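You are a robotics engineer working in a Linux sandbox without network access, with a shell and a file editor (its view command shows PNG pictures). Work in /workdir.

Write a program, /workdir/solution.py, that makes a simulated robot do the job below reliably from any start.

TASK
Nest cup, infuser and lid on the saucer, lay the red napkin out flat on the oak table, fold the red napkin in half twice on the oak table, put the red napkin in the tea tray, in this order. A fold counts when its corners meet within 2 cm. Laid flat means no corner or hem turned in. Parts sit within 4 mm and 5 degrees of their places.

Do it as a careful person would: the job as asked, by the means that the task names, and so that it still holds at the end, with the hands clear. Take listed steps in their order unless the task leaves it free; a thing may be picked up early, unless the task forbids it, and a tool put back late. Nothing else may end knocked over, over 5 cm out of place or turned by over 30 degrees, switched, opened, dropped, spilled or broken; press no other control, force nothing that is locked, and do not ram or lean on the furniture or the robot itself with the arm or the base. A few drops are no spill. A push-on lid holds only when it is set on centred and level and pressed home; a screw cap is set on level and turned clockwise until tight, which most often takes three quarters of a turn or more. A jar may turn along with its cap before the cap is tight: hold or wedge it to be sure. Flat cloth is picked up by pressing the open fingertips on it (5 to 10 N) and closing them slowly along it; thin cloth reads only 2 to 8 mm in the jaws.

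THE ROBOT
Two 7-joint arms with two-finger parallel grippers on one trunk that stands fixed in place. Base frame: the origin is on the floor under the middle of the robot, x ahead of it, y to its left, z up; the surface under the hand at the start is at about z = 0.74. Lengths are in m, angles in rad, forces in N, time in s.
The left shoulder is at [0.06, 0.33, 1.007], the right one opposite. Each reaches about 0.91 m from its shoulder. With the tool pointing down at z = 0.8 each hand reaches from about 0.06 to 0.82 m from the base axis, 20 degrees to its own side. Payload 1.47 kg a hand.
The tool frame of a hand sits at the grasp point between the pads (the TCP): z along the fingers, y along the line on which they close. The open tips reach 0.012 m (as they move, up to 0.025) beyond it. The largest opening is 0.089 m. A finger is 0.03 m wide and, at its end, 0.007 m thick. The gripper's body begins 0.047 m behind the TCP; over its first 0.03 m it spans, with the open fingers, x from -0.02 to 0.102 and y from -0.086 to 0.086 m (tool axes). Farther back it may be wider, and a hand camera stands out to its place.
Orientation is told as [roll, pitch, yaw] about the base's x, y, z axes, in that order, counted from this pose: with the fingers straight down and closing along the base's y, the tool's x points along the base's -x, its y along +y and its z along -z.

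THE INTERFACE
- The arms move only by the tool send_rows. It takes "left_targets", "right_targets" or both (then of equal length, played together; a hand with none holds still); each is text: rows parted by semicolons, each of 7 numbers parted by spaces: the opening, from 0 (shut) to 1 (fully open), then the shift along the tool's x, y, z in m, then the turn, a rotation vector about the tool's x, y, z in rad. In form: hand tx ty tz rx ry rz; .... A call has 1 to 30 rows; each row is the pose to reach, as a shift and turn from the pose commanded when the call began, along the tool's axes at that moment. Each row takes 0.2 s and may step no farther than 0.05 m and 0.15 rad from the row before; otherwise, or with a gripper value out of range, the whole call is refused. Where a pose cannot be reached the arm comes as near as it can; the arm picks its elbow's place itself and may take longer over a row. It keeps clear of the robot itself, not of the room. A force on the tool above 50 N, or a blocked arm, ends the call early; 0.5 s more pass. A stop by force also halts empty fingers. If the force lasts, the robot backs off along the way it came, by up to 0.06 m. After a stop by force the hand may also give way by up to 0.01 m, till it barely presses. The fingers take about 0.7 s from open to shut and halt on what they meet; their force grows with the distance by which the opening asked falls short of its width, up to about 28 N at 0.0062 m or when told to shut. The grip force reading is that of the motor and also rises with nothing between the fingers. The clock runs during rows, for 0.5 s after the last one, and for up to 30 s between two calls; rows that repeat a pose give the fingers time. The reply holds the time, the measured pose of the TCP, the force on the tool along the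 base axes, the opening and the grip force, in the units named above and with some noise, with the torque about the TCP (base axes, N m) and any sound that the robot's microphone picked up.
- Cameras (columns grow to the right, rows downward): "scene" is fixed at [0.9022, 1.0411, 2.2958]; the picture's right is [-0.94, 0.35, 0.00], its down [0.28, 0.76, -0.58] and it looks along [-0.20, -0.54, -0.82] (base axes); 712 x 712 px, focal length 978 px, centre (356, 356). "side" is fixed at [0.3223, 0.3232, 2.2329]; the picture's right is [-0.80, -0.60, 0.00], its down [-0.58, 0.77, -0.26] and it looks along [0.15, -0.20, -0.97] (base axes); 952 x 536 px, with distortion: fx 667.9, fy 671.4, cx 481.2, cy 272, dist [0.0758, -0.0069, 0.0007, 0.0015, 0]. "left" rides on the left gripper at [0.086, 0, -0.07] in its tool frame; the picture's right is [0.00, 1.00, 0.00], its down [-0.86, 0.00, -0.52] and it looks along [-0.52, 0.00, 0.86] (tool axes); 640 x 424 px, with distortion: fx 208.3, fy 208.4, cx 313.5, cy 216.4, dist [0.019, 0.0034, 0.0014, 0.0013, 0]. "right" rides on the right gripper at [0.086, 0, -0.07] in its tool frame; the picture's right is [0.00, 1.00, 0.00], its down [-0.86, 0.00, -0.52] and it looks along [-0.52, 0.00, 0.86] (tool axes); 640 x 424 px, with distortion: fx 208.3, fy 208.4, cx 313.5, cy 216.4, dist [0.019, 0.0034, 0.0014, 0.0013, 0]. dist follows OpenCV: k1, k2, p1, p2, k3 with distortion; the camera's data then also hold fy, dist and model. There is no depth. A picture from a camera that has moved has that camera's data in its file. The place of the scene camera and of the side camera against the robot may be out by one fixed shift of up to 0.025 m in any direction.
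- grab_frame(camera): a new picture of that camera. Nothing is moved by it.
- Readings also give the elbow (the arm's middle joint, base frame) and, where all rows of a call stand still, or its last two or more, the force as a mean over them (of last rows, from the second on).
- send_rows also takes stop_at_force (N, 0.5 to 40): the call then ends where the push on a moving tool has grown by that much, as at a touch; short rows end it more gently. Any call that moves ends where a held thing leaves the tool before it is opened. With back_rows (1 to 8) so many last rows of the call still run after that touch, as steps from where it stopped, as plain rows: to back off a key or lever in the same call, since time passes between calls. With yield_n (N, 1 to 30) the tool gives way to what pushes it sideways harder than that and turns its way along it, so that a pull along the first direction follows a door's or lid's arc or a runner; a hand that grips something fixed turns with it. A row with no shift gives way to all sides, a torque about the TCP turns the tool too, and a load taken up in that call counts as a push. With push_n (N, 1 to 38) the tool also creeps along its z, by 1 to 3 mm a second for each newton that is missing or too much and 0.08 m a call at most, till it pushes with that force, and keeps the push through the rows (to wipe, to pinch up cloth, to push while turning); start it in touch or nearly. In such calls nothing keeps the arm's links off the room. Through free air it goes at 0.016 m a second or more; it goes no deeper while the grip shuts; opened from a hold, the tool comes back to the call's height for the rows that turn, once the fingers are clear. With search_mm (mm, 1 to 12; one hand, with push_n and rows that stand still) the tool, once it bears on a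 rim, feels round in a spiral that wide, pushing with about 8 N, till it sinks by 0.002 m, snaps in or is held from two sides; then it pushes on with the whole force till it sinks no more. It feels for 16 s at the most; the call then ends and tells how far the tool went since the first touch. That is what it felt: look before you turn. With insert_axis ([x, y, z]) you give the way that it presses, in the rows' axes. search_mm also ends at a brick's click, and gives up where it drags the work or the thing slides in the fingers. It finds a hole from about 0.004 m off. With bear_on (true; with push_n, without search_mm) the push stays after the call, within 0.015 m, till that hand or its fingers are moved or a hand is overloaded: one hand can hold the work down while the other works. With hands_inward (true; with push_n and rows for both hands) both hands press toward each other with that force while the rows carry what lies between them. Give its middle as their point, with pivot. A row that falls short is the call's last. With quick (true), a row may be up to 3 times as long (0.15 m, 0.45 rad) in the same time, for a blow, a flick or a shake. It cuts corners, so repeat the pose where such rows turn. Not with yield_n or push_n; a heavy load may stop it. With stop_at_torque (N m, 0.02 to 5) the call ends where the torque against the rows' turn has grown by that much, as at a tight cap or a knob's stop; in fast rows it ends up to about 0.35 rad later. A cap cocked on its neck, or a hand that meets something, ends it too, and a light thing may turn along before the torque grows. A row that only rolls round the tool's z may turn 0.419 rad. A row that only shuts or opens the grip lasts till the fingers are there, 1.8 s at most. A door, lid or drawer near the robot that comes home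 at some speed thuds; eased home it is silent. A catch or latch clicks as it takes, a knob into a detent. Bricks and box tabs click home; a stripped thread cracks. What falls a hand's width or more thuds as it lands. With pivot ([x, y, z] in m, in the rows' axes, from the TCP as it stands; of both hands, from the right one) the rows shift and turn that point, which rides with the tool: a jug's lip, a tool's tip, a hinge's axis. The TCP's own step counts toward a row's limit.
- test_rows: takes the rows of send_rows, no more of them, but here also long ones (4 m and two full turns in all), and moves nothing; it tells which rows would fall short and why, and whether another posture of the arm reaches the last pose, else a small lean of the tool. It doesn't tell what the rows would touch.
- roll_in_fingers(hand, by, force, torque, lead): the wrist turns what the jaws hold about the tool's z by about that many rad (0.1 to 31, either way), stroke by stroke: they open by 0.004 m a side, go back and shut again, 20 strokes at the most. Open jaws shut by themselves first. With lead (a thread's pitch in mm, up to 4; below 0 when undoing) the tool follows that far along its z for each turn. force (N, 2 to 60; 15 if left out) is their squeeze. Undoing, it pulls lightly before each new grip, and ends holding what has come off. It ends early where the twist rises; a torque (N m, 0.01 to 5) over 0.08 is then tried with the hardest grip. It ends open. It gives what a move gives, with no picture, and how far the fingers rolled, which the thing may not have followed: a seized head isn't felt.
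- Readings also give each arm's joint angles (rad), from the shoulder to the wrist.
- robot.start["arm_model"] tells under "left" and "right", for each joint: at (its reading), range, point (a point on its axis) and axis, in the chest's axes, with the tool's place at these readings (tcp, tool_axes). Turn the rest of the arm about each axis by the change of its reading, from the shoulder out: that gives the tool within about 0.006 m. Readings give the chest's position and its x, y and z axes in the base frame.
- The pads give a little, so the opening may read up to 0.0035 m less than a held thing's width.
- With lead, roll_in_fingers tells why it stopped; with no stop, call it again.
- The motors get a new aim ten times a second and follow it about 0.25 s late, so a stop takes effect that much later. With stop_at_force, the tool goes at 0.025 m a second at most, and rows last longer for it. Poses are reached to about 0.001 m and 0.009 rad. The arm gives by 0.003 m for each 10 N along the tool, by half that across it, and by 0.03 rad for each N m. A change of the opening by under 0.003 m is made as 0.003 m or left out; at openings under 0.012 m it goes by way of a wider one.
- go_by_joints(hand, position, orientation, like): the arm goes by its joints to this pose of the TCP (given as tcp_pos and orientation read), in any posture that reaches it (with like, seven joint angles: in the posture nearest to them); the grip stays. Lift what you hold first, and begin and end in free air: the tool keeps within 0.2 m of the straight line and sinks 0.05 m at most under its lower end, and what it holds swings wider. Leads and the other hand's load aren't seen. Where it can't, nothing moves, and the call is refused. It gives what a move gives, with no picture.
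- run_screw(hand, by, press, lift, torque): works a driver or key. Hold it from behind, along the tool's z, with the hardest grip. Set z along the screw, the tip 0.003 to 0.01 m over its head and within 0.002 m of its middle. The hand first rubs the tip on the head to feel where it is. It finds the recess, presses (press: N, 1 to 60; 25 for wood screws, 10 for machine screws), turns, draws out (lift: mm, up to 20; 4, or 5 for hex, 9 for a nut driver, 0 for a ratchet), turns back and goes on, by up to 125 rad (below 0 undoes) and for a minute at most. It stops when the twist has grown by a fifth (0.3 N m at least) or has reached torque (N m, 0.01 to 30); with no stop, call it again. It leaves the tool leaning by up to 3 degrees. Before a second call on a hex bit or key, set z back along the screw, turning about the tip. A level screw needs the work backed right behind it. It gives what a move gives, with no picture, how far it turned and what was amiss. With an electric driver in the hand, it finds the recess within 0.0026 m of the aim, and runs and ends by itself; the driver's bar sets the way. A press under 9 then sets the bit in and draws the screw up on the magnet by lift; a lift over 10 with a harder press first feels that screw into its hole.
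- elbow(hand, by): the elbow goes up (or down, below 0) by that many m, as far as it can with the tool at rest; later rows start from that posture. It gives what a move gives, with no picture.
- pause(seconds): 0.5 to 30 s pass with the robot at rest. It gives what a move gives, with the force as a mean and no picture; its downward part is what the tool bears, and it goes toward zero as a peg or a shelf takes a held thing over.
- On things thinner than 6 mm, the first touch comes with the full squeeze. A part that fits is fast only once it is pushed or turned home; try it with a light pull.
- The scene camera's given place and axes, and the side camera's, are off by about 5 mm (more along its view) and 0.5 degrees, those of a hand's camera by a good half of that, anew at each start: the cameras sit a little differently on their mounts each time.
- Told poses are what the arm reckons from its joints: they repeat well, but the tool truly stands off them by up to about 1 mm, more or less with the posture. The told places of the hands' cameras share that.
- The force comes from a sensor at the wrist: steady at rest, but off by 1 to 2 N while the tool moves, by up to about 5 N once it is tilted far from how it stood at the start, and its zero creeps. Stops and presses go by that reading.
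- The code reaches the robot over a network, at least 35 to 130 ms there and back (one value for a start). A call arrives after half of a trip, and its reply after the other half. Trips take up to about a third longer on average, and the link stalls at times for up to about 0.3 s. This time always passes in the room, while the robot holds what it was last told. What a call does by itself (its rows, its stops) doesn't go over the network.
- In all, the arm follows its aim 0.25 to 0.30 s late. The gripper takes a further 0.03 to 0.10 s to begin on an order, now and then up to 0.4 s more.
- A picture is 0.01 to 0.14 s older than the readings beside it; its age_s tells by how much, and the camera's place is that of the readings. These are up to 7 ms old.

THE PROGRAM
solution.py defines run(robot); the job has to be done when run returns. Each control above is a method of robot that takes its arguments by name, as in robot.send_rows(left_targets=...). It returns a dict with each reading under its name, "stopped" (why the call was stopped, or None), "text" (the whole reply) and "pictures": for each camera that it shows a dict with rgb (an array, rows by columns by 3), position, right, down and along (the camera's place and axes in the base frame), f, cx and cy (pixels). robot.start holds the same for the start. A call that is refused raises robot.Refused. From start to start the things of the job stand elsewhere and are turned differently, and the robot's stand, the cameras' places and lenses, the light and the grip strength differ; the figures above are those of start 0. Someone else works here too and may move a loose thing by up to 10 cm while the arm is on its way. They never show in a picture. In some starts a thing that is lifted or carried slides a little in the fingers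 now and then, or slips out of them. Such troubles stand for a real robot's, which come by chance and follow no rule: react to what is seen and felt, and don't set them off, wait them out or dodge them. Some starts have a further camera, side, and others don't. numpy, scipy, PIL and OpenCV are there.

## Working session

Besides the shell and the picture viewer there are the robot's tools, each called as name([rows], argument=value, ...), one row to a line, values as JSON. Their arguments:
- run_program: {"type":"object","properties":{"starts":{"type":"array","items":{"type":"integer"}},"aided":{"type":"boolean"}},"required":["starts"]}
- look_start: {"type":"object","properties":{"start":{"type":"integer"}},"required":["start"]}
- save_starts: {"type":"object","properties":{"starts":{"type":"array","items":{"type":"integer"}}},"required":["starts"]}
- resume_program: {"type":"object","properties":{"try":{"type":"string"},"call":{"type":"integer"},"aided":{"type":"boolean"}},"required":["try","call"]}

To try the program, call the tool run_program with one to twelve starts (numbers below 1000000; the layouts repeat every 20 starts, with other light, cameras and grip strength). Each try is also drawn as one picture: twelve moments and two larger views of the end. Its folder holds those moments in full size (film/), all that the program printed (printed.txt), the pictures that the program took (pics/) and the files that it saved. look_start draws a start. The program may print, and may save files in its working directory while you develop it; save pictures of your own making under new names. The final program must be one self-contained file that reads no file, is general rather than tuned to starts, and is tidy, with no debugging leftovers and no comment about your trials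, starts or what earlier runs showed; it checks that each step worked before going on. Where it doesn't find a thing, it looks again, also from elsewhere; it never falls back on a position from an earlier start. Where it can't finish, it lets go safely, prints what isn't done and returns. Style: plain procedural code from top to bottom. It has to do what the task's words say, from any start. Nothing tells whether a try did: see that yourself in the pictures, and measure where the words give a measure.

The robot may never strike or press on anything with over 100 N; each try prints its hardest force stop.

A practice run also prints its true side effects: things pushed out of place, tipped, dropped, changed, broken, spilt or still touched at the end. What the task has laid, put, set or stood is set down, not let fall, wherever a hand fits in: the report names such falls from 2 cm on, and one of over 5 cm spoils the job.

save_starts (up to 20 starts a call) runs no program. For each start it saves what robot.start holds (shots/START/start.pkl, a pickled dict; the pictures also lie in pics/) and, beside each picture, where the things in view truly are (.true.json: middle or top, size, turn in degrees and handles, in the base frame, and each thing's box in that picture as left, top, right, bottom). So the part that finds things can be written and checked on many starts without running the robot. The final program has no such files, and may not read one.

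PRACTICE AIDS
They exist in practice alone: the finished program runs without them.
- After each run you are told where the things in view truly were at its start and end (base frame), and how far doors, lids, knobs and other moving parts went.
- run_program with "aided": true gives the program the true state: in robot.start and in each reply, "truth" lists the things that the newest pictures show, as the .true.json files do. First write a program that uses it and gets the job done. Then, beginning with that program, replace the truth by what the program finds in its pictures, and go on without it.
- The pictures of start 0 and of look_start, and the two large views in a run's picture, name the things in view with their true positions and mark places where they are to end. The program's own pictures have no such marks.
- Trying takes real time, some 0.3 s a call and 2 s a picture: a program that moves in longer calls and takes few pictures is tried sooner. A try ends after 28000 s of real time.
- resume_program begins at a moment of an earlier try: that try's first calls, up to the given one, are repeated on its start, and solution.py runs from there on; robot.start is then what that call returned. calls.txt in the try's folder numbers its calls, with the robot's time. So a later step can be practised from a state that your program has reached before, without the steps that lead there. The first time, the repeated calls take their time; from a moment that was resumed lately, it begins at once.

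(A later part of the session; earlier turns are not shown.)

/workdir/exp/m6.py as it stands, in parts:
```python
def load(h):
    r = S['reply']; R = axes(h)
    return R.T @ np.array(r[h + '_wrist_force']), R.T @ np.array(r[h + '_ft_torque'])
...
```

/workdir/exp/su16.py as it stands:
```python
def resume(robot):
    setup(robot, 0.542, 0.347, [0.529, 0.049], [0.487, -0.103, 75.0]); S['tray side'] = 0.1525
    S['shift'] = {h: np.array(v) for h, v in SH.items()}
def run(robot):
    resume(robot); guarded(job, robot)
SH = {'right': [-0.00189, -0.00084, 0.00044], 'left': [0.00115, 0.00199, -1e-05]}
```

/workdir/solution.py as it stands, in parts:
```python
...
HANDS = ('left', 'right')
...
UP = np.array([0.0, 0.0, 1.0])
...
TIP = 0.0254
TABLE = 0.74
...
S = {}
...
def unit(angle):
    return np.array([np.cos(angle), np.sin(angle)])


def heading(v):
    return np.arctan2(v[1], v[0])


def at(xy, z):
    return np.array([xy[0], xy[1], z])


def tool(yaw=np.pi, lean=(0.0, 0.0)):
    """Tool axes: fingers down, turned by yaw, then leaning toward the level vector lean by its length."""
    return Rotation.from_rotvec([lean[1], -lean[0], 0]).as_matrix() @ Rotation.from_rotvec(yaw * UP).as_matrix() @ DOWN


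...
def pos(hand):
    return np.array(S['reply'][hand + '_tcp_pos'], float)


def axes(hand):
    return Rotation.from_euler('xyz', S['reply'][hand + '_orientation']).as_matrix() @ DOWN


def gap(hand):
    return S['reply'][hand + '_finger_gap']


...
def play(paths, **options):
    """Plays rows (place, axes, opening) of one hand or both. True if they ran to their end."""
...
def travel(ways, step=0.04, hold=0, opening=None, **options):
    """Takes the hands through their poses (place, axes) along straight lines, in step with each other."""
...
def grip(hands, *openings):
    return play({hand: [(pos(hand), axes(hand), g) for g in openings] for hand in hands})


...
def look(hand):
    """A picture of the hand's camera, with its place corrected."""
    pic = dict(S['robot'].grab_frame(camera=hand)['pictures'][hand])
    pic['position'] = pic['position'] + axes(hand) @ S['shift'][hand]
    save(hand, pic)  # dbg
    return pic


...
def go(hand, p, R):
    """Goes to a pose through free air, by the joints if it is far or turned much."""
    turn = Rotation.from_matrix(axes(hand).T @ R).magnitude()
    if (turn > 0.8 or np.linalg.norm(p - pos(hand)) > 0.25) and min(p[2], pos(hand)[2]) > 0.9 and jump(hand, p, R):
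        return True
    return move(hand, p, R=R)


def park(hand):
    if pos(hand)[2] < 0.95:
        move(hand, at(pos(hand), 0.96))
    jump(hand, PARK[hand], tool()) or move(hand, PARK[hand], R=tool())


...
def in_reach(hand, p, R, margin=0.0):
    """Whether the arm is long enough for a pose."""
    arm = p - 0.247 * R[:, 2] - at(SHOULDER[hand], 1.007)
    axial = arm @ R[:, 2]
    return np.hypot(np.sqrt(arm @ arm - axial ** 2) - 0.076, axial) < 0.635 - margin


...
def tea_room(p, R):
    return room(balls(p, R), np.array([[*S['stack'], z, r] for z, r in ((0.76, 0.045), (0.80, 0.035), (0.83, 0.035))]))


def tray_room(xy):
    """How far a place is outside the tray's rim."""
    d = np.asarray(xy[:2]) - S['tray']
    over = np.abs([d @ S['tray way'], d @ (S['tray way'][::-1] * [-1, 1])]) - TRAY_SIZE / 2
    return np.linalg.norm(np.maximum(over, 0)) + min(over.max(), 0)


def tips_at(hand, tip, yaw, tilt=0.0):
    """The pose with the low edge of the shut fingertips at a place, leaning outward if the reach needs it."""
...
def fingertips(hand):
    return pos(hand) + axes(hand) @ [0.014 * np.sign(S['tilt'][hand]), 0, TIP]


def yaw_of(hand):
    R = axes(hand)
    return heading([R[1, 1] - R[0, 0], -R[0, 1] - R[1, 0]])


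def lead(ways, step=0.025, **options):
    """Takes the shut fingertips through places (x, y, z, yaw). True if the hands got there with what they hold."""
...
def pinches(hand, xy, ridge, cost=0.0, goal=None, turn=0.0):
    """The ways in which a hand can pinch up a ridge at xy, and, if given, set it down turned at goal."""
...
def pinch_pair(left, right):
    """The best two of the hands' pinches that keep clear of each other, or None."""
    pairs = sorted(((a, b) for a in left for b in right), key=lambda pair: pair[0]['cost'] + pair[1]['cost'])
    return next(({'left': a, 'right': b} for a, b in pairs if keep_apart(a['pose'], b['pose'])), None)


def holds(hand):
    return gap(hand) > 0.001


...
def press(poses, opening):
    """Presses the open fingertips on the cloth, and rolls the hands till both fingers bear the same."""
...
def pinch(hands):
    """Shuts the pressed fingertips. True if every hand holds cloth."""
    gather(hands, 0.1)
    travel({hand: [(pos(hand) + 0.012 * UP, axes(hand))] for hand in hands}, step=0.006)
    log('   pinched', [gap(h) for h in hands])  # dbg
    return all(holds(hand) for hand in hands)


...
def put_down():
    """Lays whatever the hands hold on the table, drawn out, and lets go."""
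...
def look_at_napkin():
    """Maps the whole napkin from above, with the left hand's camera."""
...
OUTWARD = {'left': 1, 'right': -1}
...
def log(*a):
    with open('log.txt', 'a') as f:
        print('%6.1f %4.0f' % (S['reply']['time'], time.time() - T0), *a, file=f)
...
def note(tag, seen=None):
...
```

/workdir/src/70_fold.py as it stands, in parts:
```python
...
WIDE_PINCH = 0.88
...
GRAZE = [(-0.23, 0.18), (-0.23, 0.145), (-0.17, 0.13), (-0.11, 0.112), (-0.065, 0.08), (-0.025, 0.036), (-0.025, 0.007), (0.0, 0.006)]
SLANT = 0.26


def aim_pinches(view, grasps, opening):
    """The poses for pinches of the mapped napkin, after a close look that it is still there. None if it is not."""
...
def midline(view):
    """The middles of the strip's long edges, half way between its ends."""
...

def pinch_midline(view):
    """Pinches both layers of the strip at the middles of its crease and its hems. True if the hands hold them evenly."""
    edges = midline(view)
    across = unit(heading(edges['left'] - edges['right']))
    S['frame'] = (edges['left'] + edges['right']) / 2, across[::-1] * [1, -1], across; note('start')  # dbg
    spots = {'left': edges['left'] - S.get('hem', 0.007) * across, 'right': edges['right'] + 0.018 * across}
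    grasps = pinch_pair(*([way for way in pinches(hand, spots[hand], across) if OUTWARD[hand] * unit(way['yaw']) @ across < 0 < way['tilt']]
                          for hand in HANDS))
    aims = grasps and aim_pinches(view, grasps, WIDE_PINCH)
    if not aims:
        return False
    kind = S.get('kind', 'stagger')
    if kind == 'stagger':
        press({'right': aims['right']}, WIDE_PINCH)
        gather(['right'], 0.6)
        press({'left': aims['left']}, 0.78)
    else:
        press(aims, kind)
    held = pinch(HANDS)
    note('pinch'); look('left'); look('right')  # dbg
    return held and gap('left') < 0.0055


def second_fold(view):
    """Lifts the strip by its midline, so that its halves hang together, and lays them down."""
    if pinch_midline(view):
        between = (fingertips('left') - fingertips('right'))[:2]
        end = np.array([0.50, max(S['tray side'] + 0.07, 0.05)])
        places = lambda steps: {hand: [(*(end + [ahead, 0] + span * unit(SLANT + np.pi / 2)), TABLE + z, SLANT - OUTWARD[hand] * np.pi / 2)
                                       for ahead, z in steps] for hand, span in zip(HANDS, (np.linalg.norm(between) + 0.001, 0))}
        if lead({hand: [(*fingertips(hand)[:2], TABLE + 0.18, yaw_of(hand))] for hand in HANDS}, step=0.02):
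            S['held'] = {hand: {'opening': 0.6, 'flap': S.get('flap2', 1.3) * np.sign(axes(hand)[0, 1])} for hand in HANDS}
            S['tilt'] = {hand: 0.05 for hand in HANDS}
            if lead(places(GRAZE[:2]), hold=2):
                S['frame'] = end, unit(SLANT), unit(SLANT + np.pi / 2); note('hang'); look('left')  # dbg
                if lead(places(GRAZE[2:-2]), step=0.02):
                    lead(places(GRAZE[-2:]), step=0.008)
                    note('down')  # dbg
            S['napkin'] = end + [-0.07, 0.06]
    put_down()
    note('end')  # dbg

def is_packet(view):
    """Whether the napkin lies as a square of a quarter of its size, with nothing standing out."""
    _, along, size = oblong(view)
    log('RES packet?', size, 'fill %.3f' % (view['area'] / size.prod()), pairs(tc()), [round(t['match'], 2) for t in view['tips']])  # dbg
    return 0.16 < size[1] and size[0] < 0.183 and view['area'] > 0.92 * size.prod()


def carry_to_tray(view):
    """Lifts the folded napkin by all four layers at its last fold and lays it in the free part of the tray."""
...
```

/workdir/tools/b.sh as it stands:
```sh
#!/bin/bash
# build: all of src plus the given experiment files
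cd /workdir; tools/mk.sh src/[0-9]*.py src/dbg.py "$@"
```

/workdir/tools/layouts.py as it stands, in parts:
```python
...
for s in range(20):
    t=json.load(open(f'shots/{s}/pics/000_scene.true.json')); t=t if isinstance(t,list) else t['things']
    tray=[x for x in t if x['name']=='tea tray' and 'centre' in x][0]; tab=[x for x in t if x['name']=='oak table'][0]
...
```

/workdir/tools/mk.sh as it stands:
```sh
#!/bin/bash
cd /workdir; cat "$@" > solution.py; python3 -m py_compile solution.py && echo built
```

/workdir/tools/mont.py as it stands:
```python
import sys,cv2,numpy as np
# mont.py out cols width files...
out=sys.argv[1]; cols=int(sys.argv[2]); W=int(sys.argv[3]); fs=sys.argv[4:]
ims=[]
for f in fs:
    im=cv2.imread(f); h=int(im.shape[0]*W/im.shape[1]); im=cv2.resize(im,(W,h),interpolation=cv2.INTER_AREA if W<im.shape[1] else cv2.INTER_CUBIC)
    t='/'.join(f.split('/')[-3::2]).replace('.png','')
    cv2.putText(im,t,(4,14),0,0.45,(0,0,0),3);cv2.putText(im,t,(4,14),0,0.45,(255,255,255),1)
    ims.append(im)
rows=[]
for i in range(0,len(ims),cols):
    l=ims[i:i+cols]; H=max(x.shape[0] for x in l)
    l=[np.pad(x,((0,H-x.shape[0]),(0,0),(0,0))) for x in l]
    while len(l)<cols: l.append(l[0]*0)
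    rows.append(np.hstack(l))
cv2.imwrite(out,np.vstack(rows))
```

View /workdir/view/m.png

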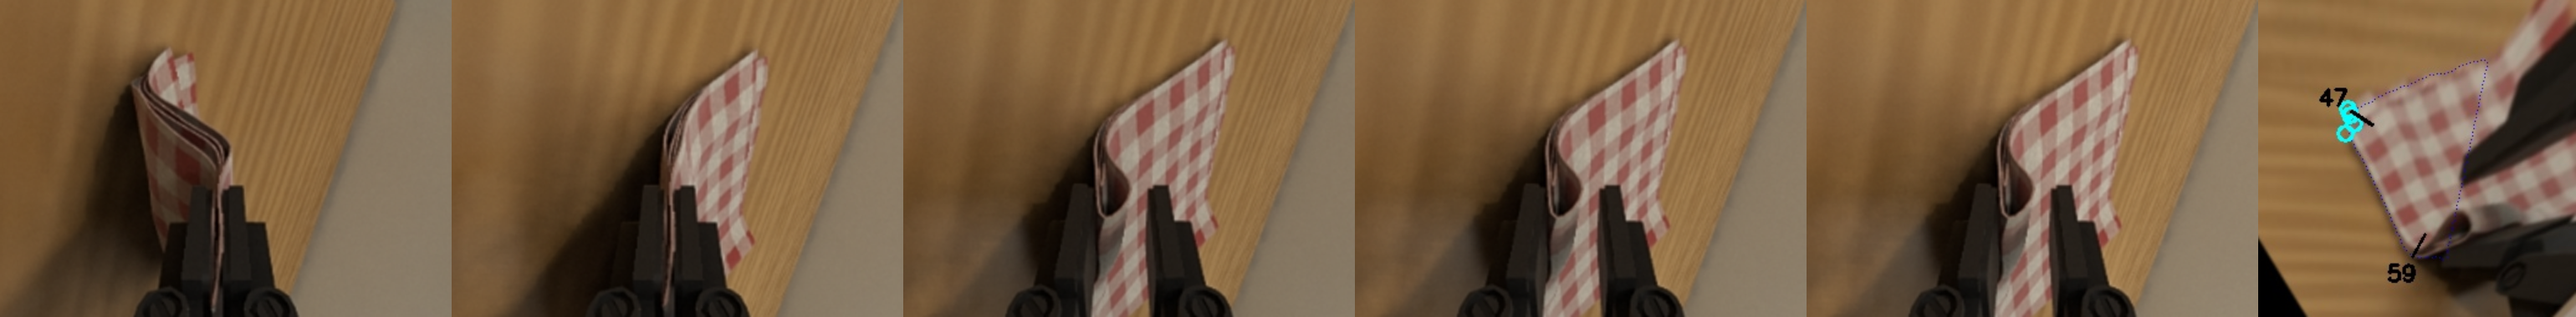

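```bash
cd /workdir && python - <<'E'
s=open('tools/layouts.py').read()
s=s.replace("t=json.load(open(f'shots/{s}/pics/000_scene.true.json')); t=t if isinstance(t,list) else t['things']",
"t=[x for k in (s,s+20,s+40) for f in glob.glob(f'shots/{k}/pics/*.true.json') for x in (lambda t:t if isinstance(t,list) else t['things'])(json.load(open(f)))]")
open('tools/layouts.py','w').write(s)
E
python tools/layouts.py
```

```text
(no output)
```

View /workdir/view/m.png

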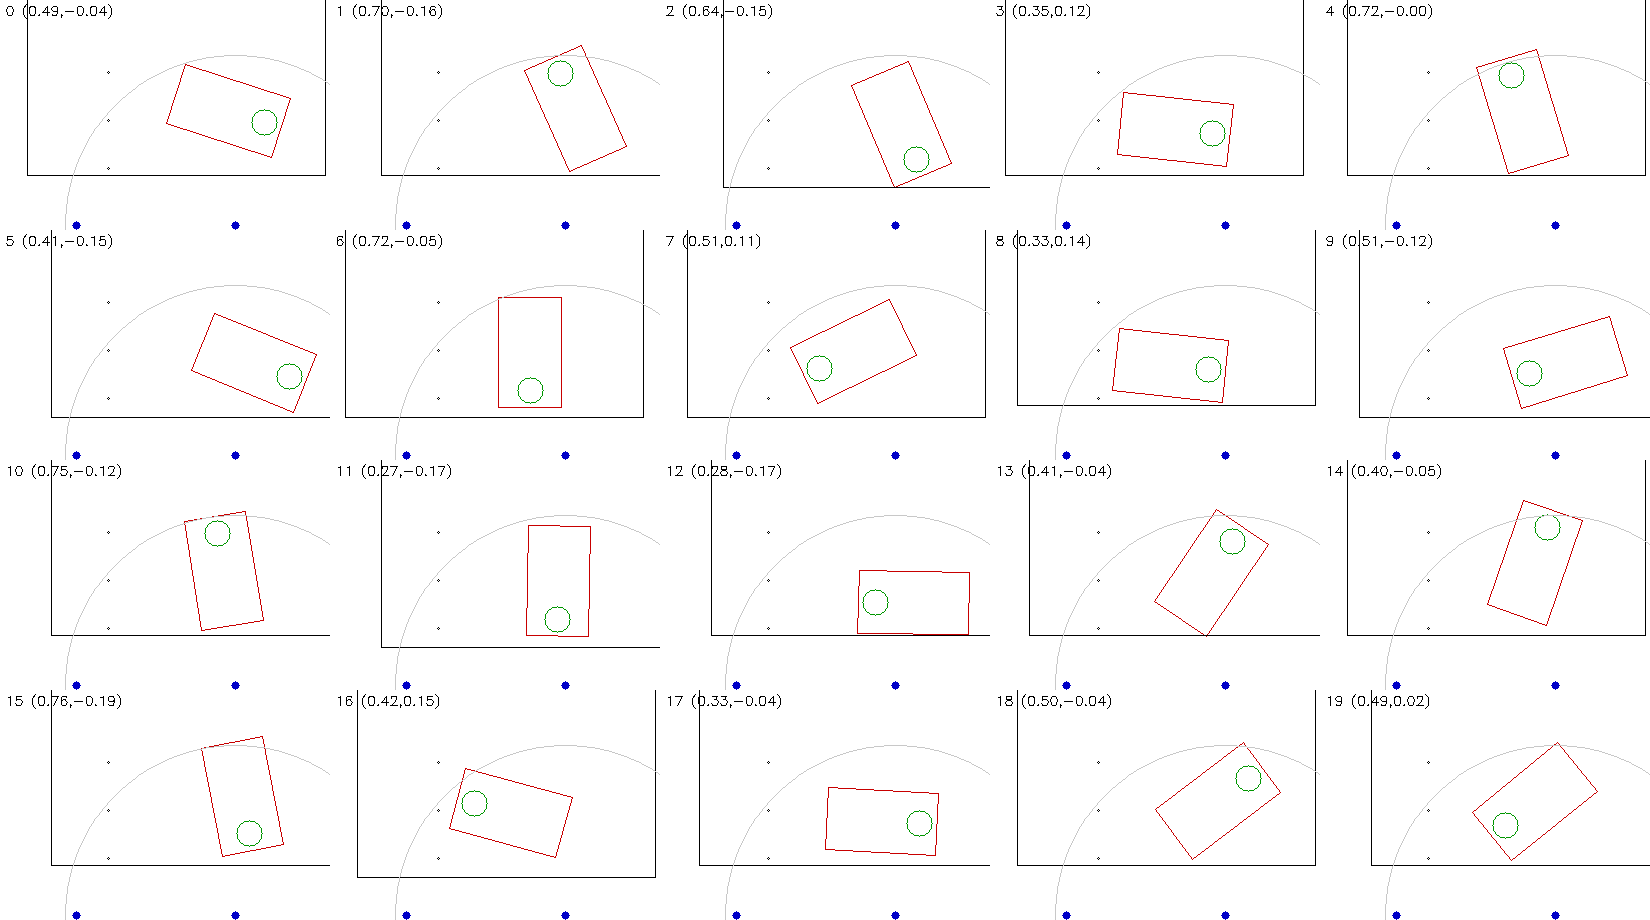

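```bash
cd /workdir && cp src/70_fold.py exp/vertical70_fold.py && python - <<'E'
s=open('src/70_fold.py').read()
a=s.index("def pinch_midline"); b=s.index("def is_packet")
new='''def pinch_midline(view):
    """Pinches both layers of the strip at the middles of its crease and its hems. True if the hands hold them evenly."""
    edges = midline(view)
    across = unit(heading(edges['left'] - edges['right']))
    S['frame'] = (edges['left'] + edges['right']) / 2, across[::-1] * [1, -1], across; note('start')  # dbg
    spots = {'left': edges['left'] - 0.005 * across, 'right': edges['right'] + 0.018 * across}
    grasps = pinch_pair(*([way for way in pinches(hand, spots[hand], across) if OUTWARD[hand] * unit(way['yaw']) @ across < 0 < way['tilt']]
                          for hand in HANDS))
    aims = grasps and aim_pinches(view, grasps, WIDE_PINCH)
    if not aims:
        return False
    press(aims, WIDE_PINCH)
    held = pinch(HANDS)
    note('pinch'); look('left'); look('right')  # dbg
    return held and gap('left') < 0.0055


def grip_deeper():
    """Raises the pinched ridge to a tent, and each hand in turn takes it farther down."""
    lead({hand: [(*fingertips(hand)[:2], TABLE + 0.04, yaw_of(hand))] for hand in HANDS}, step=0.01)
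    for hand in ('right', 'left'):
        p, R = pos(hand), axes(hand)
        play({hand: [(p, R, 0.45)] + [(p - 0.016 * UP, R, g) for g in (0.45, 0.45, 0.25, 0.1, 0, 0)]})
    note('deeper'); look('left')  # dbg
    return all(holds(hand) for hand in HANDS)


def rolled_poses(end, slant, span, steps):
    """The hands' poses in a stroke toward the robot that ends with the right fingertips at end."""
    poses = {hand: [] for hand in HANDS}
    for hand, aside in zip(HANDS, (span, 0)):
        yaw = slant - OUTWARD[hand] * np.pi / 2
        for behind, z, roll in steps:
            R = tool(yaw, 0.05 * unit(yaw) + roll * unit(slant))
            poses[hand].append((at(end + behind * unit(slant) + aside * unit(slant + np.pi / 2), TABLE + z) - R @ [0.014, 0, TIP], R))
    return poses


def plan_rolled_lay(span):
    """The end and the slant of the stroke that keep best clear of the tray, the tea things and the arms' limits."""
    def merit(plan):
        end, slant = plan
        poses = rolled_poses(end, slant, span, ROLLED + ROLLED_OFF)['right']
        tray = min(tray_room(end + behind * unit(slant)) for behind in np.arange(-0.06, 0.2, 0.03))
        fits = all(in_reach('right', p, R, 0.003) and tea_room(p, R) > 0 for p, R in poses)
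        return fits + 10 * min(tray, 0.055) - 0.5 * np.linalg.norm(end - [0.5, 0.05]) - 0.1 * abs(slant - SLANT)

    return max(((np.array([x, y]), slant) for x in (0.46, 0.48, 0.5, 0.52) for y in np.arange(0.05, 0.25, 0.01) for slant in (0.15, 0.3, 0.45)), key=merit)


def lay_rolled():
    """Lets the halves hang, and lays them down with the hands rolled, so that the layers bend little and keep their lengths."""
    span = np.linalg.norm(fingertips('left') - fingertips('right')) + 0.001
    end, slant = plan_rolled_lay(span)
    log('   rolled', end, slant, span)  # dbg
    if (lead({hand: [(*fingertips(hand)[:2], TABLE + 0.16, yaw_of(hand))] for hand in HANDS}, step=0.02)
            and travel(rolled_poses(end, slant, span, ROLLED[:2]), step=0.025, hold=3)):
        S['frame'] = end, -unit(slant), unit(slant + np.pi / 2); note('hang'); look('left')  # dbg
        if travel(rolled_poses(end, slant, span, ROLLED[2:]), step=0.012):
            note('down'); look('left')  # dbg
            grip(HANDS, 0.25)
            travel(rolled_poses(end, slant, span, ROLLED_OFF[:-1]), step=0.008)
            look('left')  # dbg
            travel(rolled_poses(end, slant, span, ROLLED_OFF[-1:]))
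            S['held'] = {}
    S['napkin'] = end + 0.05 * unit(slant) + 0.07 * unit(slant + np.pi / 2)


def second_fold(view):
    """Lifts the strip by its midline, so that its halves hang together, and lays them down."""
    if pinch_midline(view) and grip_deeper():
        lay_rolled()
    put_down()
    note('end')  # dbg


'''
s=s[:a]+new+s[b:]
s=s.replace("SLANT = 0.26\n","""SLANT = 0.3
# The way still to go, the height and the roll of the hands as they lay the hanging halves down, and as they slip off the fold.
ROLLED = [(0.03, 0.17, 0.3), (0.17, 0.155, 0.65), (0.17, 0.125, 0.65), (0.125, 0.105, 0.65), (0.085, 0.085, 0.65), (0.05, 0.05, 0.65),
          (0.02, 0.014, 0.65), (0, 0.014, 0.65)]
ROLLED_OFF = [(-0.055, 0.014, 0.6), (-0.065, 0.06, 0.45), (-0.04, 0.17, 0.1)]
""")
open('src/70_fold.py','w').write(s)
E
cat > exp/m11.py <<'E'
def job(robot):
    S['order'] = [1, 2, 3, 0]; S['tilt'] = {hand: 0.2 for hand in HANDS}; S['snap'] = True
    lay_rolled(); put_down(); note('end')
    view = look_at_napkin(); is_packet(view)
    carry_to_tray(view)
    park('right'); park('left')
    go('right', *tips_at('right', at(S['napkin'], 1.0), np.pi)); look('right')
E
cat > /tmp/t.py <<'E'
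import json,sys
exec(open('solution.py').read())
for s,l in enumerate(json.load(open('layouts.json'))):
    S.update(tray=np.array(l['tray']),stack=np.array(l['stack']),edge=l['edge']); S['tray way']=unit(np.radians(l['yaw']))
    end,slant=plan_rolled_lay(0.142)
    poses=rolled_poses(end,slant,0.142,ROLLED+ROLLED_OFF)['right']
    print(s,end,slant,all(in_reach('right',p,R,0.003) for p,R in poses),'%.3f'%min(tea_room(p,R) for p,R in poses),'%.3f'%min(tray_room(end + behind * unit(slant)) for behind in np.arange(-0.06, 0.2, 0.03)))
E
tools/b.sh exp/m11.py exp/su16.py && time python /tmp/t.py
```

```text
built
0 [0.5  0.05] 0.3 True 0.336 0.086
1 [0.5  0.05] 0.3 True 0.272 0.263
2 [0.5  0.05] 0.3 True 0.305 0.231
3 [0.5  0.19] 0.3 True 0.297 0.061
4 [0.5  0.05] 0.3 True 0.131 0.113
5 [0.5  0.05] 0.3 True 0.430 0.181
6 [0.5  0.05] 0.3 True 0.086 0.085
7 [0.46 0.15] 0.3 True 0.009 0.056
8 [0.48 0.21] 0.3 True 0.298 0.062
9 [0.5  0.05] 0.3 True 0.102 0.159
10 [0.5  0.05] 0.3 True 0.226 0.195
11 [0.5  0.05] 0.3 True 0.188 0.202
12 [0.5  0.05] 0.3 True 0.129 0.210
13 [0.5  0.05] 0.3 True 0.302 0.074
14 [0.5  0.05] 0.3 True 0.271 0.090
15 [0.5  0.05] 0.3 True 0.267 0.277
16 [0.46 0.23] 0.3 True 0.060 0.062
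17 [0.5  0.05] 0.3 True 0.311 0.076
18 [0.5  0.05] 0.3 True 0.350 0.085
19 [0.5  0.08] 0.3 True 0.033 0.058
real	0m3.943s
user	0m4.028s
sys	0m0.052s
```

resume_program(try="162_start16", call=147, aided=true)

```text
start 16: the program ran to its end; ended at 323 s after 43 calls; force stops 0; side effects: napkin is still touched; picture: runs/164_start16/film.png
truly, at the start (base frame, m): green cup middle [0.439, -0.069, 0.783], turned 75.0 degrees; steel infuser middle [0.545, -0.098, 0.777], turned 75.0 degrees; green lid middle [0.466, -0.18, 0.761], turned 75.0 degrees; red napkin middle [0.625, 0.385, 0.756], its own corners [[0.659, 0.438, 0.74], [0.722, 0.393, 0.747], [0.698, 0.253, 0.741], [0.494, 0.433, 0.741]], 34% lying open; oak table top [0.624, -0.085, 0.74], turned 90.0 degrees; tea tray top [0.487, -0.103, 0.746], turned -105.0 degrees; tea tray middle [0.487, -0.103, 0.751], turned -105.0 degrees; saucer middle [0.529, 0.049, 0.752], turned 75.0 degrees
truly, at the end (base frame, m): green cup middle [0.439, -0.069, 0.783], turned 75.0 degrees; steel infuser middle [0.545, -0.098, 0.777], turned 75.0 degrees; green lid middle [0.467, -0.181, 0.766], turned 75.0 degrees; red napkin middle [0.479, -0.185, 0.767], its own corners [[0.552, -0.152, 0.752], [0.548, -0.142, 0.757], [0.525, -0.149, 0.746], [0.552, -0.149, 0.768]], 16% lying open; oak table top [0.624, -0.085, 0.74], turned 90.0 degrees; tea tray top [0.487, -0.103, 0.746], turned -105.0 degrees; tea tray middle [0.487, -0.103, 0.751], turned -105.0 degrees; saucer middle [0.529, 0.049, 0.752], turned 75.0 degrees
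CRASH ValueError('operands could not be broadcast together with shapes (2,) (3,) ')
```

```bash
cd /workdir && grep -vE "TRUE" runs/164_start16/log.txt | cut -c1-170 | tail -40; python tools/z.py 164 2>&1 | tail -1; ls runs/164_start16 runs/164_start16/pics | tr '\n' ' ' | cut -c1-900; cat tools/z.py
```

```text
 254.0   16    rolled [0.46 0.23] 0.3 0.14200586590819228
 258.2   42 RES hang a [-174 -162 -184 -179] s [146 144 154 143] z [28 36 47 26] max 26 tip [-170  142] 0.0031 0.0031
 265.4   85 RES down a [-127 -115 -116 -131] s [147 149 155 146] z [1 1 4 1] max 18 tip [ -1 143] 0.0031 0.0031
 268.9  101    stop: [('left hand out of reach, approached as far as the arm can', 'row 7 (row 7: the arm would meet the other arm; short by 0.008 m and 0.0 rad)')] {'lef
 271.1  104    stop: [('left hand out of reach, approached as far as the arm can', 'row 2 (row 2: joint 7 at its end (1 is at the shoulder); short by 0.026 m and 0.087 ra
 271.1  105 RES end a [-127 -115 -116 -131] s [147 149 155 146] z [1 1 4 1] max 18 tip [ 45 141] 0.0224 0.0224
 273.2  107    stop: [('left hand out of reach, approached as far as the arm can', 'row 1 (row 1: joint 3, 4 at its end (1 is at the shoulder); short by 0.013 m and 0.0 r
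 279.6  113    stop: [('left hand out of reach, approached as far as the arm can', 'row 2 (row 2: joint 1, 3, 4 at its end (1 is at the shoulder); short by 0.018 m and 0.
 284.2  120 RES packet? [0.1792 0.1741] fill 0.944 [ 4.  7. 12. 14. 16. 18.] [0.73, 0.79, 0.96, 0.53, 0.64]
 284.2  120    carry left [ 0.9659 -0.2588] [ 0.4953 -0.188 ] free [-0.2588 -0.9659] 0.13 1.8825136398818414 0 -0.5735167008860946
 285.6  122 RES carry a [87 75 76 91] s [76 78 84 75] z [1 1 4 1] max 18 tip [-44  39] 0.0224 0.0224
 291.1  127    shift [ 1. -1.] likeness 0.98 overlap 0.96
 295.1  138    uneven [-0.18]
 296.3  142    uneven [-0.12]
 297.6  146    uneven [-0.16]
 298.8  151    uneven [-0.03]
 307.1  194    pinched [0.0036]
 307.1  197 RES pinch a [86 84 91 91] s [53 59 54 46] z [16  1 24 12] max 25 tip [47 -1] 0.0036 0.0224
 315.4  240 RES hang a [-148 -144 -145 -142] s [56 52 54 46] z [159 142 167 155] max 25 tip [-185    0] 0.0036 0.0224
 321.8  294 RES down a [37 19 41 43] s [57 45 50 49] z [20  6 29 16] max 33 tip [2 0] 0.0036 0.0224
 322.9  302 Traceback (most recent call last):
  File "solution.py", line 1303, in guarded
    return f(*a)
  File "solution.py", line 1339, in job
    carry_to_tray(view)
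    ~~~~~~~~~~~~~^^^^^^
  File "solution.py", line 1243, in carry_to_tray
    put_down()
    ~~~~~~~~^^
  File "solution.py", line 829, in put_down
    unpinch(hands)
    ~~~~~~~^^^^^^^
  File "solution.py", line 804, in unpinch
    flap, end = (held.get(key, 0) * at(unit(heading(axes(hand)[:, k])), 0) for key, k in (('flap', 1), ('end', 0)))
    ^^^^^^^^^
  File "solution.py", line 804, in <genexpr>
    flap, end = (held.get(key, 0) * at(unit(heading(axes(hand)[:, k])), 0) for key, k in (('flap', 1), ('end', 0)))
                 ~~~~~~~~~~~~~~~~~^~~~~~~~~~~~~~~~~~~~~~~~~~~~~~~~~~~~~~~~
ValueError: operands could not be broadcast together with shapes (2,) (3,) 

runs/164_start16: calls.txt f001_pinch.png f002_hang.png film film.png log.txt pics printed.txt shots.txt solution.py v01.jpg  runs/164_start16/pics: 187_scene.json 187_scene.png 188_left.json 188_left.png 190_scene.json 190_scene.png 191_left.json 191_left.png 194_left.json 194_left.png 196_scene.json 196_scene.png 201_left.json 201_left.png 203_left.json 203_left.png 204_scene.json 204_scene.png 205_scene.json 205_scene.png 207_scene.json 207_scene.png 210_left.json 210_left.png 219_left.json 219_left.png 220_scene.json 220_scene.png 223_scene.json 223_scene.png 224_left.json 224_left.png 227_scene.json 227_scene.png 
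# z.py RUN [y0 y1 x0 x1 scale]: zoomed hand pictures of a run and its last map
import sys, cv2, numpy as np, glob
d = glob.glob('/workdir/runs/%s_start*' % sys.argv[1])[0]
y0, y1, x0, x1, k = map(int, sys.argv[2:7]) if len(sys.argv) > 2 else (150, 320, 245, 375, 2)
fs = sorted(glob.glob(d + '/pics/*_left.png') + glob.glob(d + '/pics/*_right.png'))[:-1][-5:]
ims = [cv2.resize(cv2.imread(f)[y0:y1, x0:x1], None, fx=k, fy=k, interpolation=cv2.INTER_CUBIC) for f in fs]
h = ims[0].shape[0]
ims.append(cv2.resize(cv2.imread(sorted(glob.glob(d + '/v*.jpg'))[-1])[90:350, 90:350], (h, h)))
cv2.imwrite('/workdir/view/m.png', np.hstack(ims))
```

```bash
cd /workdir && d=runs/164_start16 && python - <<'E'
import cv2,glob,numpy as np
d='runs/164_start16/'
a=cv2.imread('view/m.png'); a=cv2.resize(a,(1500,int(a.shape[0]*1500/a.shape[1])))
b=[cv2.resize(cv2.imread(f),(490,300)) for f in sorted(glob.glob(d+'f0*.png'))]+[cv2.resize(cv2.imread(sorted(glob.glob(d+'pics/*_left.png'))[-1])[100:330,130:500],(490,300))]
b=np.hstack(b); b=np.pad(b,((0,0),(0,1500-b.shape[1]),(0,0)))
cv2.imwrite('view/m.png',np.vstack([a,b]))
E
grep -n "" $d/calls.txt | tail -46 | cut -c1-110 | head -16
```

```text
145:145 251.6 s grab_frame
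146:146 251.7 s grab_frame
147:147 254.0 s send_rows
148:148 255.2 s send_rows
149:149 258.2 s send_rows
150:150 258.4 s grab_frame
151:151 258.5 s grab_frame
152:152 265.4 s send_rows
153:153 265.5 s grab_frame
154:154 265.6 s grab_frame
155:155 266.7 s send_rows
156:156 268.9 s send_rows
157:157 269.0 s grab_frame
158:158 271.1 s send_rows
159:159 271.2 s grab_frame
160:160 273.2 s send_rows
```

View /workdir/view/m.png

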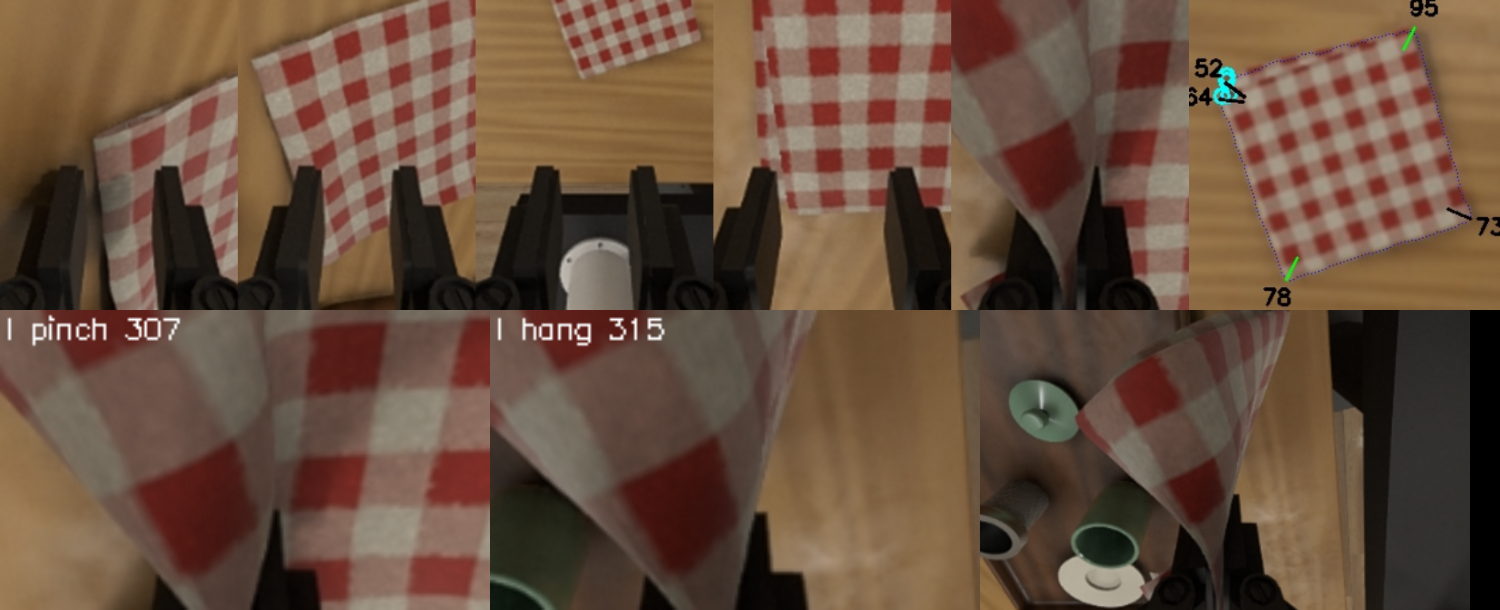

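```bash
cd /workdir && grep -n "def " exp/ridge70_fold.py; sed -n '/def second_fold/,/def is_packet/p' exp/ridge70_fold.py | head -60; for r in $(seq 128 157); do l=$(grep -h "RES hang" runs/${r}_start*/log.txt 2>/dev/null | sed -E 's/ +/ /g' | cut -d' ' -f6- | cut -c1-100| head -2); [ -n "$l" ] && echo "$r $(grep -c 'def take_ridge\|ridge_' runs/${r}_start*/solution.py | head -1 | sed 's/.*://') $l"; done
```

```text
15:def pinch_flat(view, grasps, opening):
28:def first_fold(view, corners):
47:def second_fold(view):
84:def carry_to_tray(view):
def second_fold(view):
    """The right hand raises a ridge of both layers from the crease, the left one clamps it at the hems, and they lay the halves together."""
    middle, along, size = oblong(view)
    along = along * np.sign(along[0])
    across = along[::-1] * [-1, 1]
    S['frame'] = middle, along, across; note('start')  # dbg
    crease = middle - S.get('allow', BEND_ALLOWANCE) * along - (size[1] / 2 - 0.017) * across
    span = size[1] - 0.041
    yaws = {hand: heading(-OUTWARD[hand] * across) for hand in HANDS}
    ways = [way for way in pinches('right', crease, across) if unit(way['yaw']) @ across > 0 and way['tilt'] > 0]
    S['tilt']['left'] = CLAMP_TILT
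    beside = lambda xy, out, z: tips_at('left', at(xy + (span + out) * across, TABLE + z), yaws['left'], CLAMP_TILT)
    go('left', *beside(crease, 0.09, 0.18))
    if not (ways and pinch_flat(view, {'right': min(ways, key=lambda way: way['cost'])}, WIDE_PINCH)):
        return put_down()
    crease = fingertips('right')[:2]
    S['tilt']['right'] += S.get('pitch', 0.15)
    lead({'right': [(*crease, TABLE + S.get('ridge', 0.055), yaws['right'])]}, step=0.01)
    travel({'left': [beside(crease, 0.03, 0.11), beside(crease, 0.0, 0.08), beside(crease, 0.0, S.get('clamp', 0.035))]}, step=0.02, opening=1.0)
    grip(['left'], *np.linspace(0.9, 0.1, 9), 0, 0)
    note('clamp'); snap(['left'], 'clamp')  # dbg
    S['held'] = {hand: {'opening': 0.6, 'flap': S.get('flap2', 1.3) * np.sign(axes(hand)[:2, 1] @ along)} for hand in HANDS}
    span = np.linalg.norm(fingertips('left') - fingertips('right')) + 0.002
    side = max(S['tray side'] + 0.07, 0.05)
    places = lambda steps: {hand: [(*(np.array([x, side + y]) + d * unit(SLANT + np.pi / 2)), TABLE + z, SLANT - OUTWARD[hand] * np.pi / 2)
                                   for x, y, z in steps] for hand, d in zip(HANDS, (span, 0))}
    if holds('left') and lead({hand: [(*fingertips(hand)[:2], z, yaws[hand]) for z in (TABLE + 0.08, 0.92)] for hand in HANDS}, step=0.02):
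        S['tilt'] = {hand: 0.05 for hand in HANDS}
        if lead(places(GRAZE[:2]), hold=2):
            S['frame'] = np.array([0, side]), unit(SLANT), unit(SLANT + np.pi / 2); note('hang'); snap(HANDS, 'hang')  # dbg
            if lead(places(GRAZE[2:-2]), step=0.02):
                lead(places(GRAZE[-2:]), step=0.008)
        S['napkin'], S['fold way'] = np.array([0.43, side + 0.06]), unit(SLANT)
    put_down()
    note('end')  # dbg


def carry_to_tray(view):
    """Lifts the folded napkin by all four layers at its last fold and lays it in the free part of the tray."""
    middle, along, size = oblong(view)
    outward = max((unit(heading(along) + k * np.pi / 2) for k in range(4)), key=lambda way: way @ S['fold way'])
    inset = S.get('inset', 0.042)
    spot = middle + (size[0 if abs(outward @ along) > 0.7 else 1] / 2 - inset) * outward
    free = -S['tray way'] * np.sign((S['stack'] - S['tray']) @ S['tray way'])
    ways = []
    for hand in HANDS:
        for way in (unit(heading(free) + k * np.pi / 2) for k in range(4)):
            for place in (S['tray'] + d * free for d in (0.07, 0.04, 0.10)):
                turn = wrap(heading(way) - heading(outward))
                ways += [dict(grasp, hand=hand, way=way, place=place, turn=turn)
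                         for grasp in pinches(hand, spot, outward[::-1] * [-1, 1], 0.05 * abs(turn), place + 0.02 * way, turn)]
    grasp = min(ways, key=lambda way: way['cost'])
    hand, way, place, yaw = grasp['hand'], grasp['way'], grasp['place'], grasp['yaw'] + grasp['turn']
    log('   carry', hand, way, place, round(grasp['cost'], 2), grasp['yaw'], grasp['tilt'], grasp['turn'])  # dbg
    park('left' if hand == 'right' else 'right')
    grasp['flap'] = np.sign(outward @ grasp['pose'][1][:2, 1])
    places = lambda *steps: {hand: [(*(place + s * way), TRAY_FLOOR + z, yaw) for s, z in steps]}
    if pinch_flat(view, {hand: grasp}, S.get('op', WIDE_PINCH)):
        snap([hand], 'pinch')  # dbg
        if lead({hand: [(*spot, 1.0, grasp['yaw'])]}) and lead(places((-0.11, 0.25), (-0.11, 0.13)), hold=2):
129 0 a [266 252 277 267] s [82 77 87 84] z [14 20 25 15] max 27 tip [261 64] 0.0036 0.0031
130 0 a [272 257 279 272] s [83 80 89 84] z [14 20 25 15] max 24 tip [261 65] 0.0036 0.0031
131 0 a [216 198 292 264] s [-6 13 55 59] z [-23 -16 4 3] max 105 tip [261 67] 0.0016 0.0075
137 0 a [206 193 280 278] s [13 15 69 59] z [-14 -5 15 1] max 104 tip [260 64] 0.0023 0.0052
138 0 a [250 221 275 269] s [40 33 80 77] z [ 1 5 15 5] max 72 tip [260 63] 0.0029 0.0036
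142 0 a [271 258 287 283] s [82 81 92 94] z [12 18 38 26] max 37 tip [260 66] 0.0029 0.0031
143 0 a [257 252 281 263] s [66 77 76 67] z [ 1 16 10 1] max 29 tip [261 66] 0.0029 0.0036
```

```bash
cd /workdir && for r in 129 130 131 137 138 139 140 141 142 143 144 145; do d=$(ls -d runs/${r}_start* | head -1); echo "== $r ${d##*_} clamp:$(grep -c CLAMP_TILT $d/solution.py)"; grep -hE "RES (start|pinch|clamp|hang|end)" $d/log.txt | sed -E 's/ +/ /g' | cut -d' ' -f5- | cut -c1-105 | head -4; done
```

```text
== 129 start16 clamp:0
start a [-168 -168 165 170] s [78 73 82 81] z [ 1 10 1 1] max 338 tip [-65 15] 0.0424 0.0421
clamp a [-111 -109 105 110] s [57 53 59 56] z [1 9 1 1] max 220 tip [-1 61] 0.0036 0.0031
hang a [266 252 277 267] s [82 77 87 84] z [14 20 25 15] max 27 tip [261 64] 0.0036 0.0031
end a [391 393 410 397] s [40 34 48 45] z [ 2 13 1 2] max 25 tip [540 8] 0.0827 0.0832
== 130 start16 clamp:0
start a [-168 -168 165 170] s [78 73 82 81] z [ 1 10 1 1] max 338 tip [-65 15] 0.0424 0.0421
clamp a [-113 -111 106 112] s [56 51 59 56] z [1 9 1 1] max 225 tip [-1 60] 0.0036 0.0031
hang a [272 257 279 272] s [83 80 89 84] z [14 20 25 15] max 24 tip [261 65] 0.0036 0.0031
end a [386 388 406 391] s [36 30 40 37] z [ 2 13 1 2] max 24 tip [540 6] 0.0832 0.0827
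== 131 start16 clamp:3
start a [-168 -168 165 170] s [78 73 82 81] z [ 1 10 1 1] max 338 tip [-65 15] 0.0424 0.0421
start a [-168 -168 165 170] s [78 73 82 81] z [ 1 10 1 1] max 338 tip [-65 15] 0.0424 0.0421
clamp a [-144 -141 119 124] s [38 31 45 43] z [ 1 11 2 1] max 269 tip [-4 60] 0.0016 0.0075
hang a [216 198 292 264] s [-6 13 55 59] z [-23 -16 4 3] max 105 tip [261 67] 0.0016 0.0075
== 137 start16 clamp:3
start a [-168 -168 165 170] s [78 73 82 81] z [ 1 10 1 1] max 338 tip [-64 15] 0.0424 0.0421
start a [-168 -168 165 170] s [78 73 82 81] z [ 1 10 1 1] max 338 tip [-64 15] 0.0424 0.0421
clamp a [-145 -144 116 121] s [43 38 55 53] z [1 7 2 1] max 267 tip [-3 60] 0.0023 0.0052
hang a [206 193 280 278] s [13 15 69 59] z [-14 -5 15 1] max 104 tip [260 64] 0.0023 0.0052
== 138 start16 clamp:3
start a [-168 -168 165 170] s [78 73 82 81] z [ 1 10 1 1] max 338 tip [-65 15] 0.0424 0.0421
start a [-168 -168 165 170] s [78 73 82 81] z [ 1 10 1 1] max 338 tip [-65 15] 0.0424 0.0421
clamp a [-149 -147 120 127] s [42 36 60 57] z [1 9 2 1] max 276 tip [-2 59] 0.0029 0.0036
hang a [250 221 275 269] s [40 33 80 77] z [ 1 5 15 5] max 72 tip [260 63] 0.0029 0.0036
== 139 start16 clamp:3
start a [-168 -168 165 170] s [78 73 82 81] z [ 1 10 1 1] max 338 tip [ -4 138] 0.0424 0.0351
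== 140 start16 clamp:3
start a [-168 -168 165 170] s [78 73 82 81] z [ 1 10 1 1] max 338 tip [ -4 138] 0.0424 0.0351
== 141 start16 clamp:3
start a [-168 -168 165 170] s [78 73 82 81] z [ 1 10 1 1] max 338 tip [ -4 138] 0.0424 0.0351
== 142 start16 clamp:0
start a [-168 -168 165 170] s [78 73 82 81] z [ 1 10 1 1] max 338 tip [-65 15] 0.0424 0.0421
start a [-168 -168 165 170] s [78 73 82 81] z [ 1 10 1 1] max 338 tip [-65 15] 0.0424 0.0421
pinch a [-134 -127 130 144] s [78 74 78 72] z [ 1 12 2 1] max 278 tip [-1 63] 0.0029 0.0031
hang a [271 258 287 283] s [82 81 92 94] z [12 18 38 26] max 37 tip [260 66] 0.0029 0.0031
== 143 start16 clamp:0
start a [-168 -168 165 170] s [78 73 82 81] z [ 1 10 1 1] max 338 tip [-65 15] 0.0424 0.0421
start a [-168 -168 165 170] s [78 73 82 81] z [ 1 10 1 1] max 338 tip [-65 15] 0.0424 0.0421
pinch a [-146 -138 127 140] s [73 73 80 75] z [1 9 2 1] max 286 tip [-6 65] 0.0031 0.0036
hang a [257 252 281 263] s [66 77 76 67] z [ 1 16 10 1] max 29 tip [261 66] 0.0029 0.0036
== 144 start16 clamp:0
start a [-168 -168 165 170] s [78 73 82 81] z [ 1 10 1 1] max 338 tip [ -4 138] 0.0424 0.0351
== 145 start16 clamp:0
start a [-168 -168 165 170] s [78 73 82 81] z [ 1 10 1 1] max 338 tip [ -4 138] 0.0424 0.0351
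```

```bash
cd /workdir && sed -n '/^def job/,/^def resume/p' runs/129_start16/solution.py | head -40; head -12 runs/129_start16/log.txt | cut -c1-150; grep -n "CLAMP_TILT =\|BEND_ALLOWANCE =" exp/ridge70_fold.py; grep -h "RES start" runs/15[68]_start*/log.txt | sed -E 's/ +/ /g' | cut -d' ' -f5- | cut -c1-70 | awk '!s[substr($0,1,22)]++' | head -20
```

```text
def job(robot):
    S['lt'] = (0.35, 0.48)[ticket('m2e') % 2]
    S['path'] = [(0.27, 0.0, 0.145), (0.34, 0.0, 0.13), (0.41, 0.0, 0.112), (0.46, 0.0, 0.08), (0.50, 0.0, 0.036), (0.50, 0.0, 0.007), (0.525, 0.007, 0.006)]
    S['snap'] = True
    S['napkin'] = np.array([0.49, 0.30])
    view = look_at_napkin(); frame(view); note('start')
    second_fold(view)
    park('left')
    view = look_at_napkin(); log(oblong(view))
def resume(robot):
 206.7    4    TRUE  napkin {'centre': [0.493, 0.303, 0.741], 'top_z': 0.75, 'own_corners': [[0.638, 0.422, 0.741], [0.311, 0.336, 0.741], [0.313, 0.3
 206.7    4 RES start a [-168 -168  165  170] s [78 73 82 81] z [ 1 10  1  1] max 338 tip [-65  15] 0.0424 0.0421
 214.0   11    shift [-0. -1.] likeness 0.98 overlap 0.98
 223.1   42    pinched [0.0031]
 226.6   59 RES ridge a [-119 -118  123  126] s [51 47 50 47] z [1 9 1 1] max 245 tip [ 0 90] 0.0889 0.0031
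 238.2  108 RES clamp a [-111 -109  105  110] s [57 53 59 56] z [1 9 1 1] max 220 tip [-1 61] 0.0036 0.0031
 244.6  140 RES hang a [266 252 277 267] s [82 77 87 84] z [14 20 25 15] max 27 tip [261  64] 0.0036 0.0031
 244.6  142 [-0.4, 0.5, -0.3]
 246.3  151 RES lay a [318 312 339 325] s [65 61 70 66] z [1 6 9 1] max 28 tip [329  48] 0.0036 0.0031
 248.1  160 RES lay a [354 353 372 359] s [48 44 55 52] z [1 7 1 1] max 22 tip [396  30] 0.0036 0.0031
 249.8  170 RES lay a [367 367 384 372] s [40 35 46 43] z [ 2 10  1  2] max 22 tip [444  17] 0.0036 0.0031
 251.5  180 RES lay a [378 380 395 383] s [31 26 38 35] z [ 2 13  1  2] max 23 tip [482   7] 0.0036 0.0031
11:CLAMP_TILT = 0.42
12:BEND_ALLOWANCE = 0.002
start a [-167 -166 171 172] s [78 77 80 73] z [1 3 1 1] max 339 tip [-
start a [-171 -164 169 169] s [78 80 80 81] z [1 2 1 2] max 339 tip [-
start a [-169 -165 169 169] s [79 82 81 81] z [2 2 1 6] max 338 tip [-
start a [-173 -164 169 163] s [83 82 77 78] z [1 1 1 2] max 342 tip [-
start a [-166 -171 164 170] s [79 74 75 72] z [1 4 3 1] max 341 tip [-
start a [-166 -168 162 169] s [74 72 77 73] z [1 4 3 1] max 337 tip [-
start a [-163 -164 161 166] s [77 75 80 77] z [1 6 2 1] max 330 tip [-
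start a [-161 -162 162 165] s [82 80 81 80] z [1 5 2 1] max 327 tip [-
start a [-161 -166 169 172] s [79 82 79 78] z [1 2 4 1] max 338 tip [-
start a [-164 -162 164 170] s [74 79 79 76] z [1 1 4 1] max 334 tip [-
start a [-163 -166 170 173] s [83 83 79 78] z [1 2 4 1] max 339 tip [-
start a [-164 -165 165 171] s [78 80 81 77] z [1 2 4 1] max 336 tip [-
start a [-170 -167 171 167] s [80 80 79 80] z [1 1 4 1] max 341 tip [-
start a [-156 -152 159 159] s [83 83 83 82] z [1 1 3 1] max 315 tip [-
start a [-168 -175 158 170] s [82 76 80 79] z [1 4 2 1] max 344 tip [-
start a [-167 -173 158 168] s [74 68 76 75] z [1 4 2 1] max 341 tip [-
start a [-167 -173 157 168] s [74 68 75 74] z [1 4 2 1] max 341 tip [-
start a [-167 -174 157 167] s [74 68 75 75] z [1 4 2 1] max 341 tip [-
```

```bash
cd /workdir && grep -n "^def second_fold" runs/129_start16/solution.py; awk '/^def second_fold/{n++} n==2' runs/129_start16/solution.py | head -34; ls runs/129_start16/*.png | tr '\n' ' '; python tools/mont.py view/m.png 4 360 runs/129_start16/f0*.png
```

```text
1080:def second_fold(view):
runs/129_start16/f001_ridge.png runs/129_start16/f002_astride.png runs/129_start16/f003_clamp.png runs/129_start16/f004_hang.png runs/129_start16/f005_hang.png runs/129_start16/f006_down.png runs/129_start16/f007_down.png runs/129_start16/f008_open.png runs/129_start16/f009_open.png runs/129_start16/film.png 
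```

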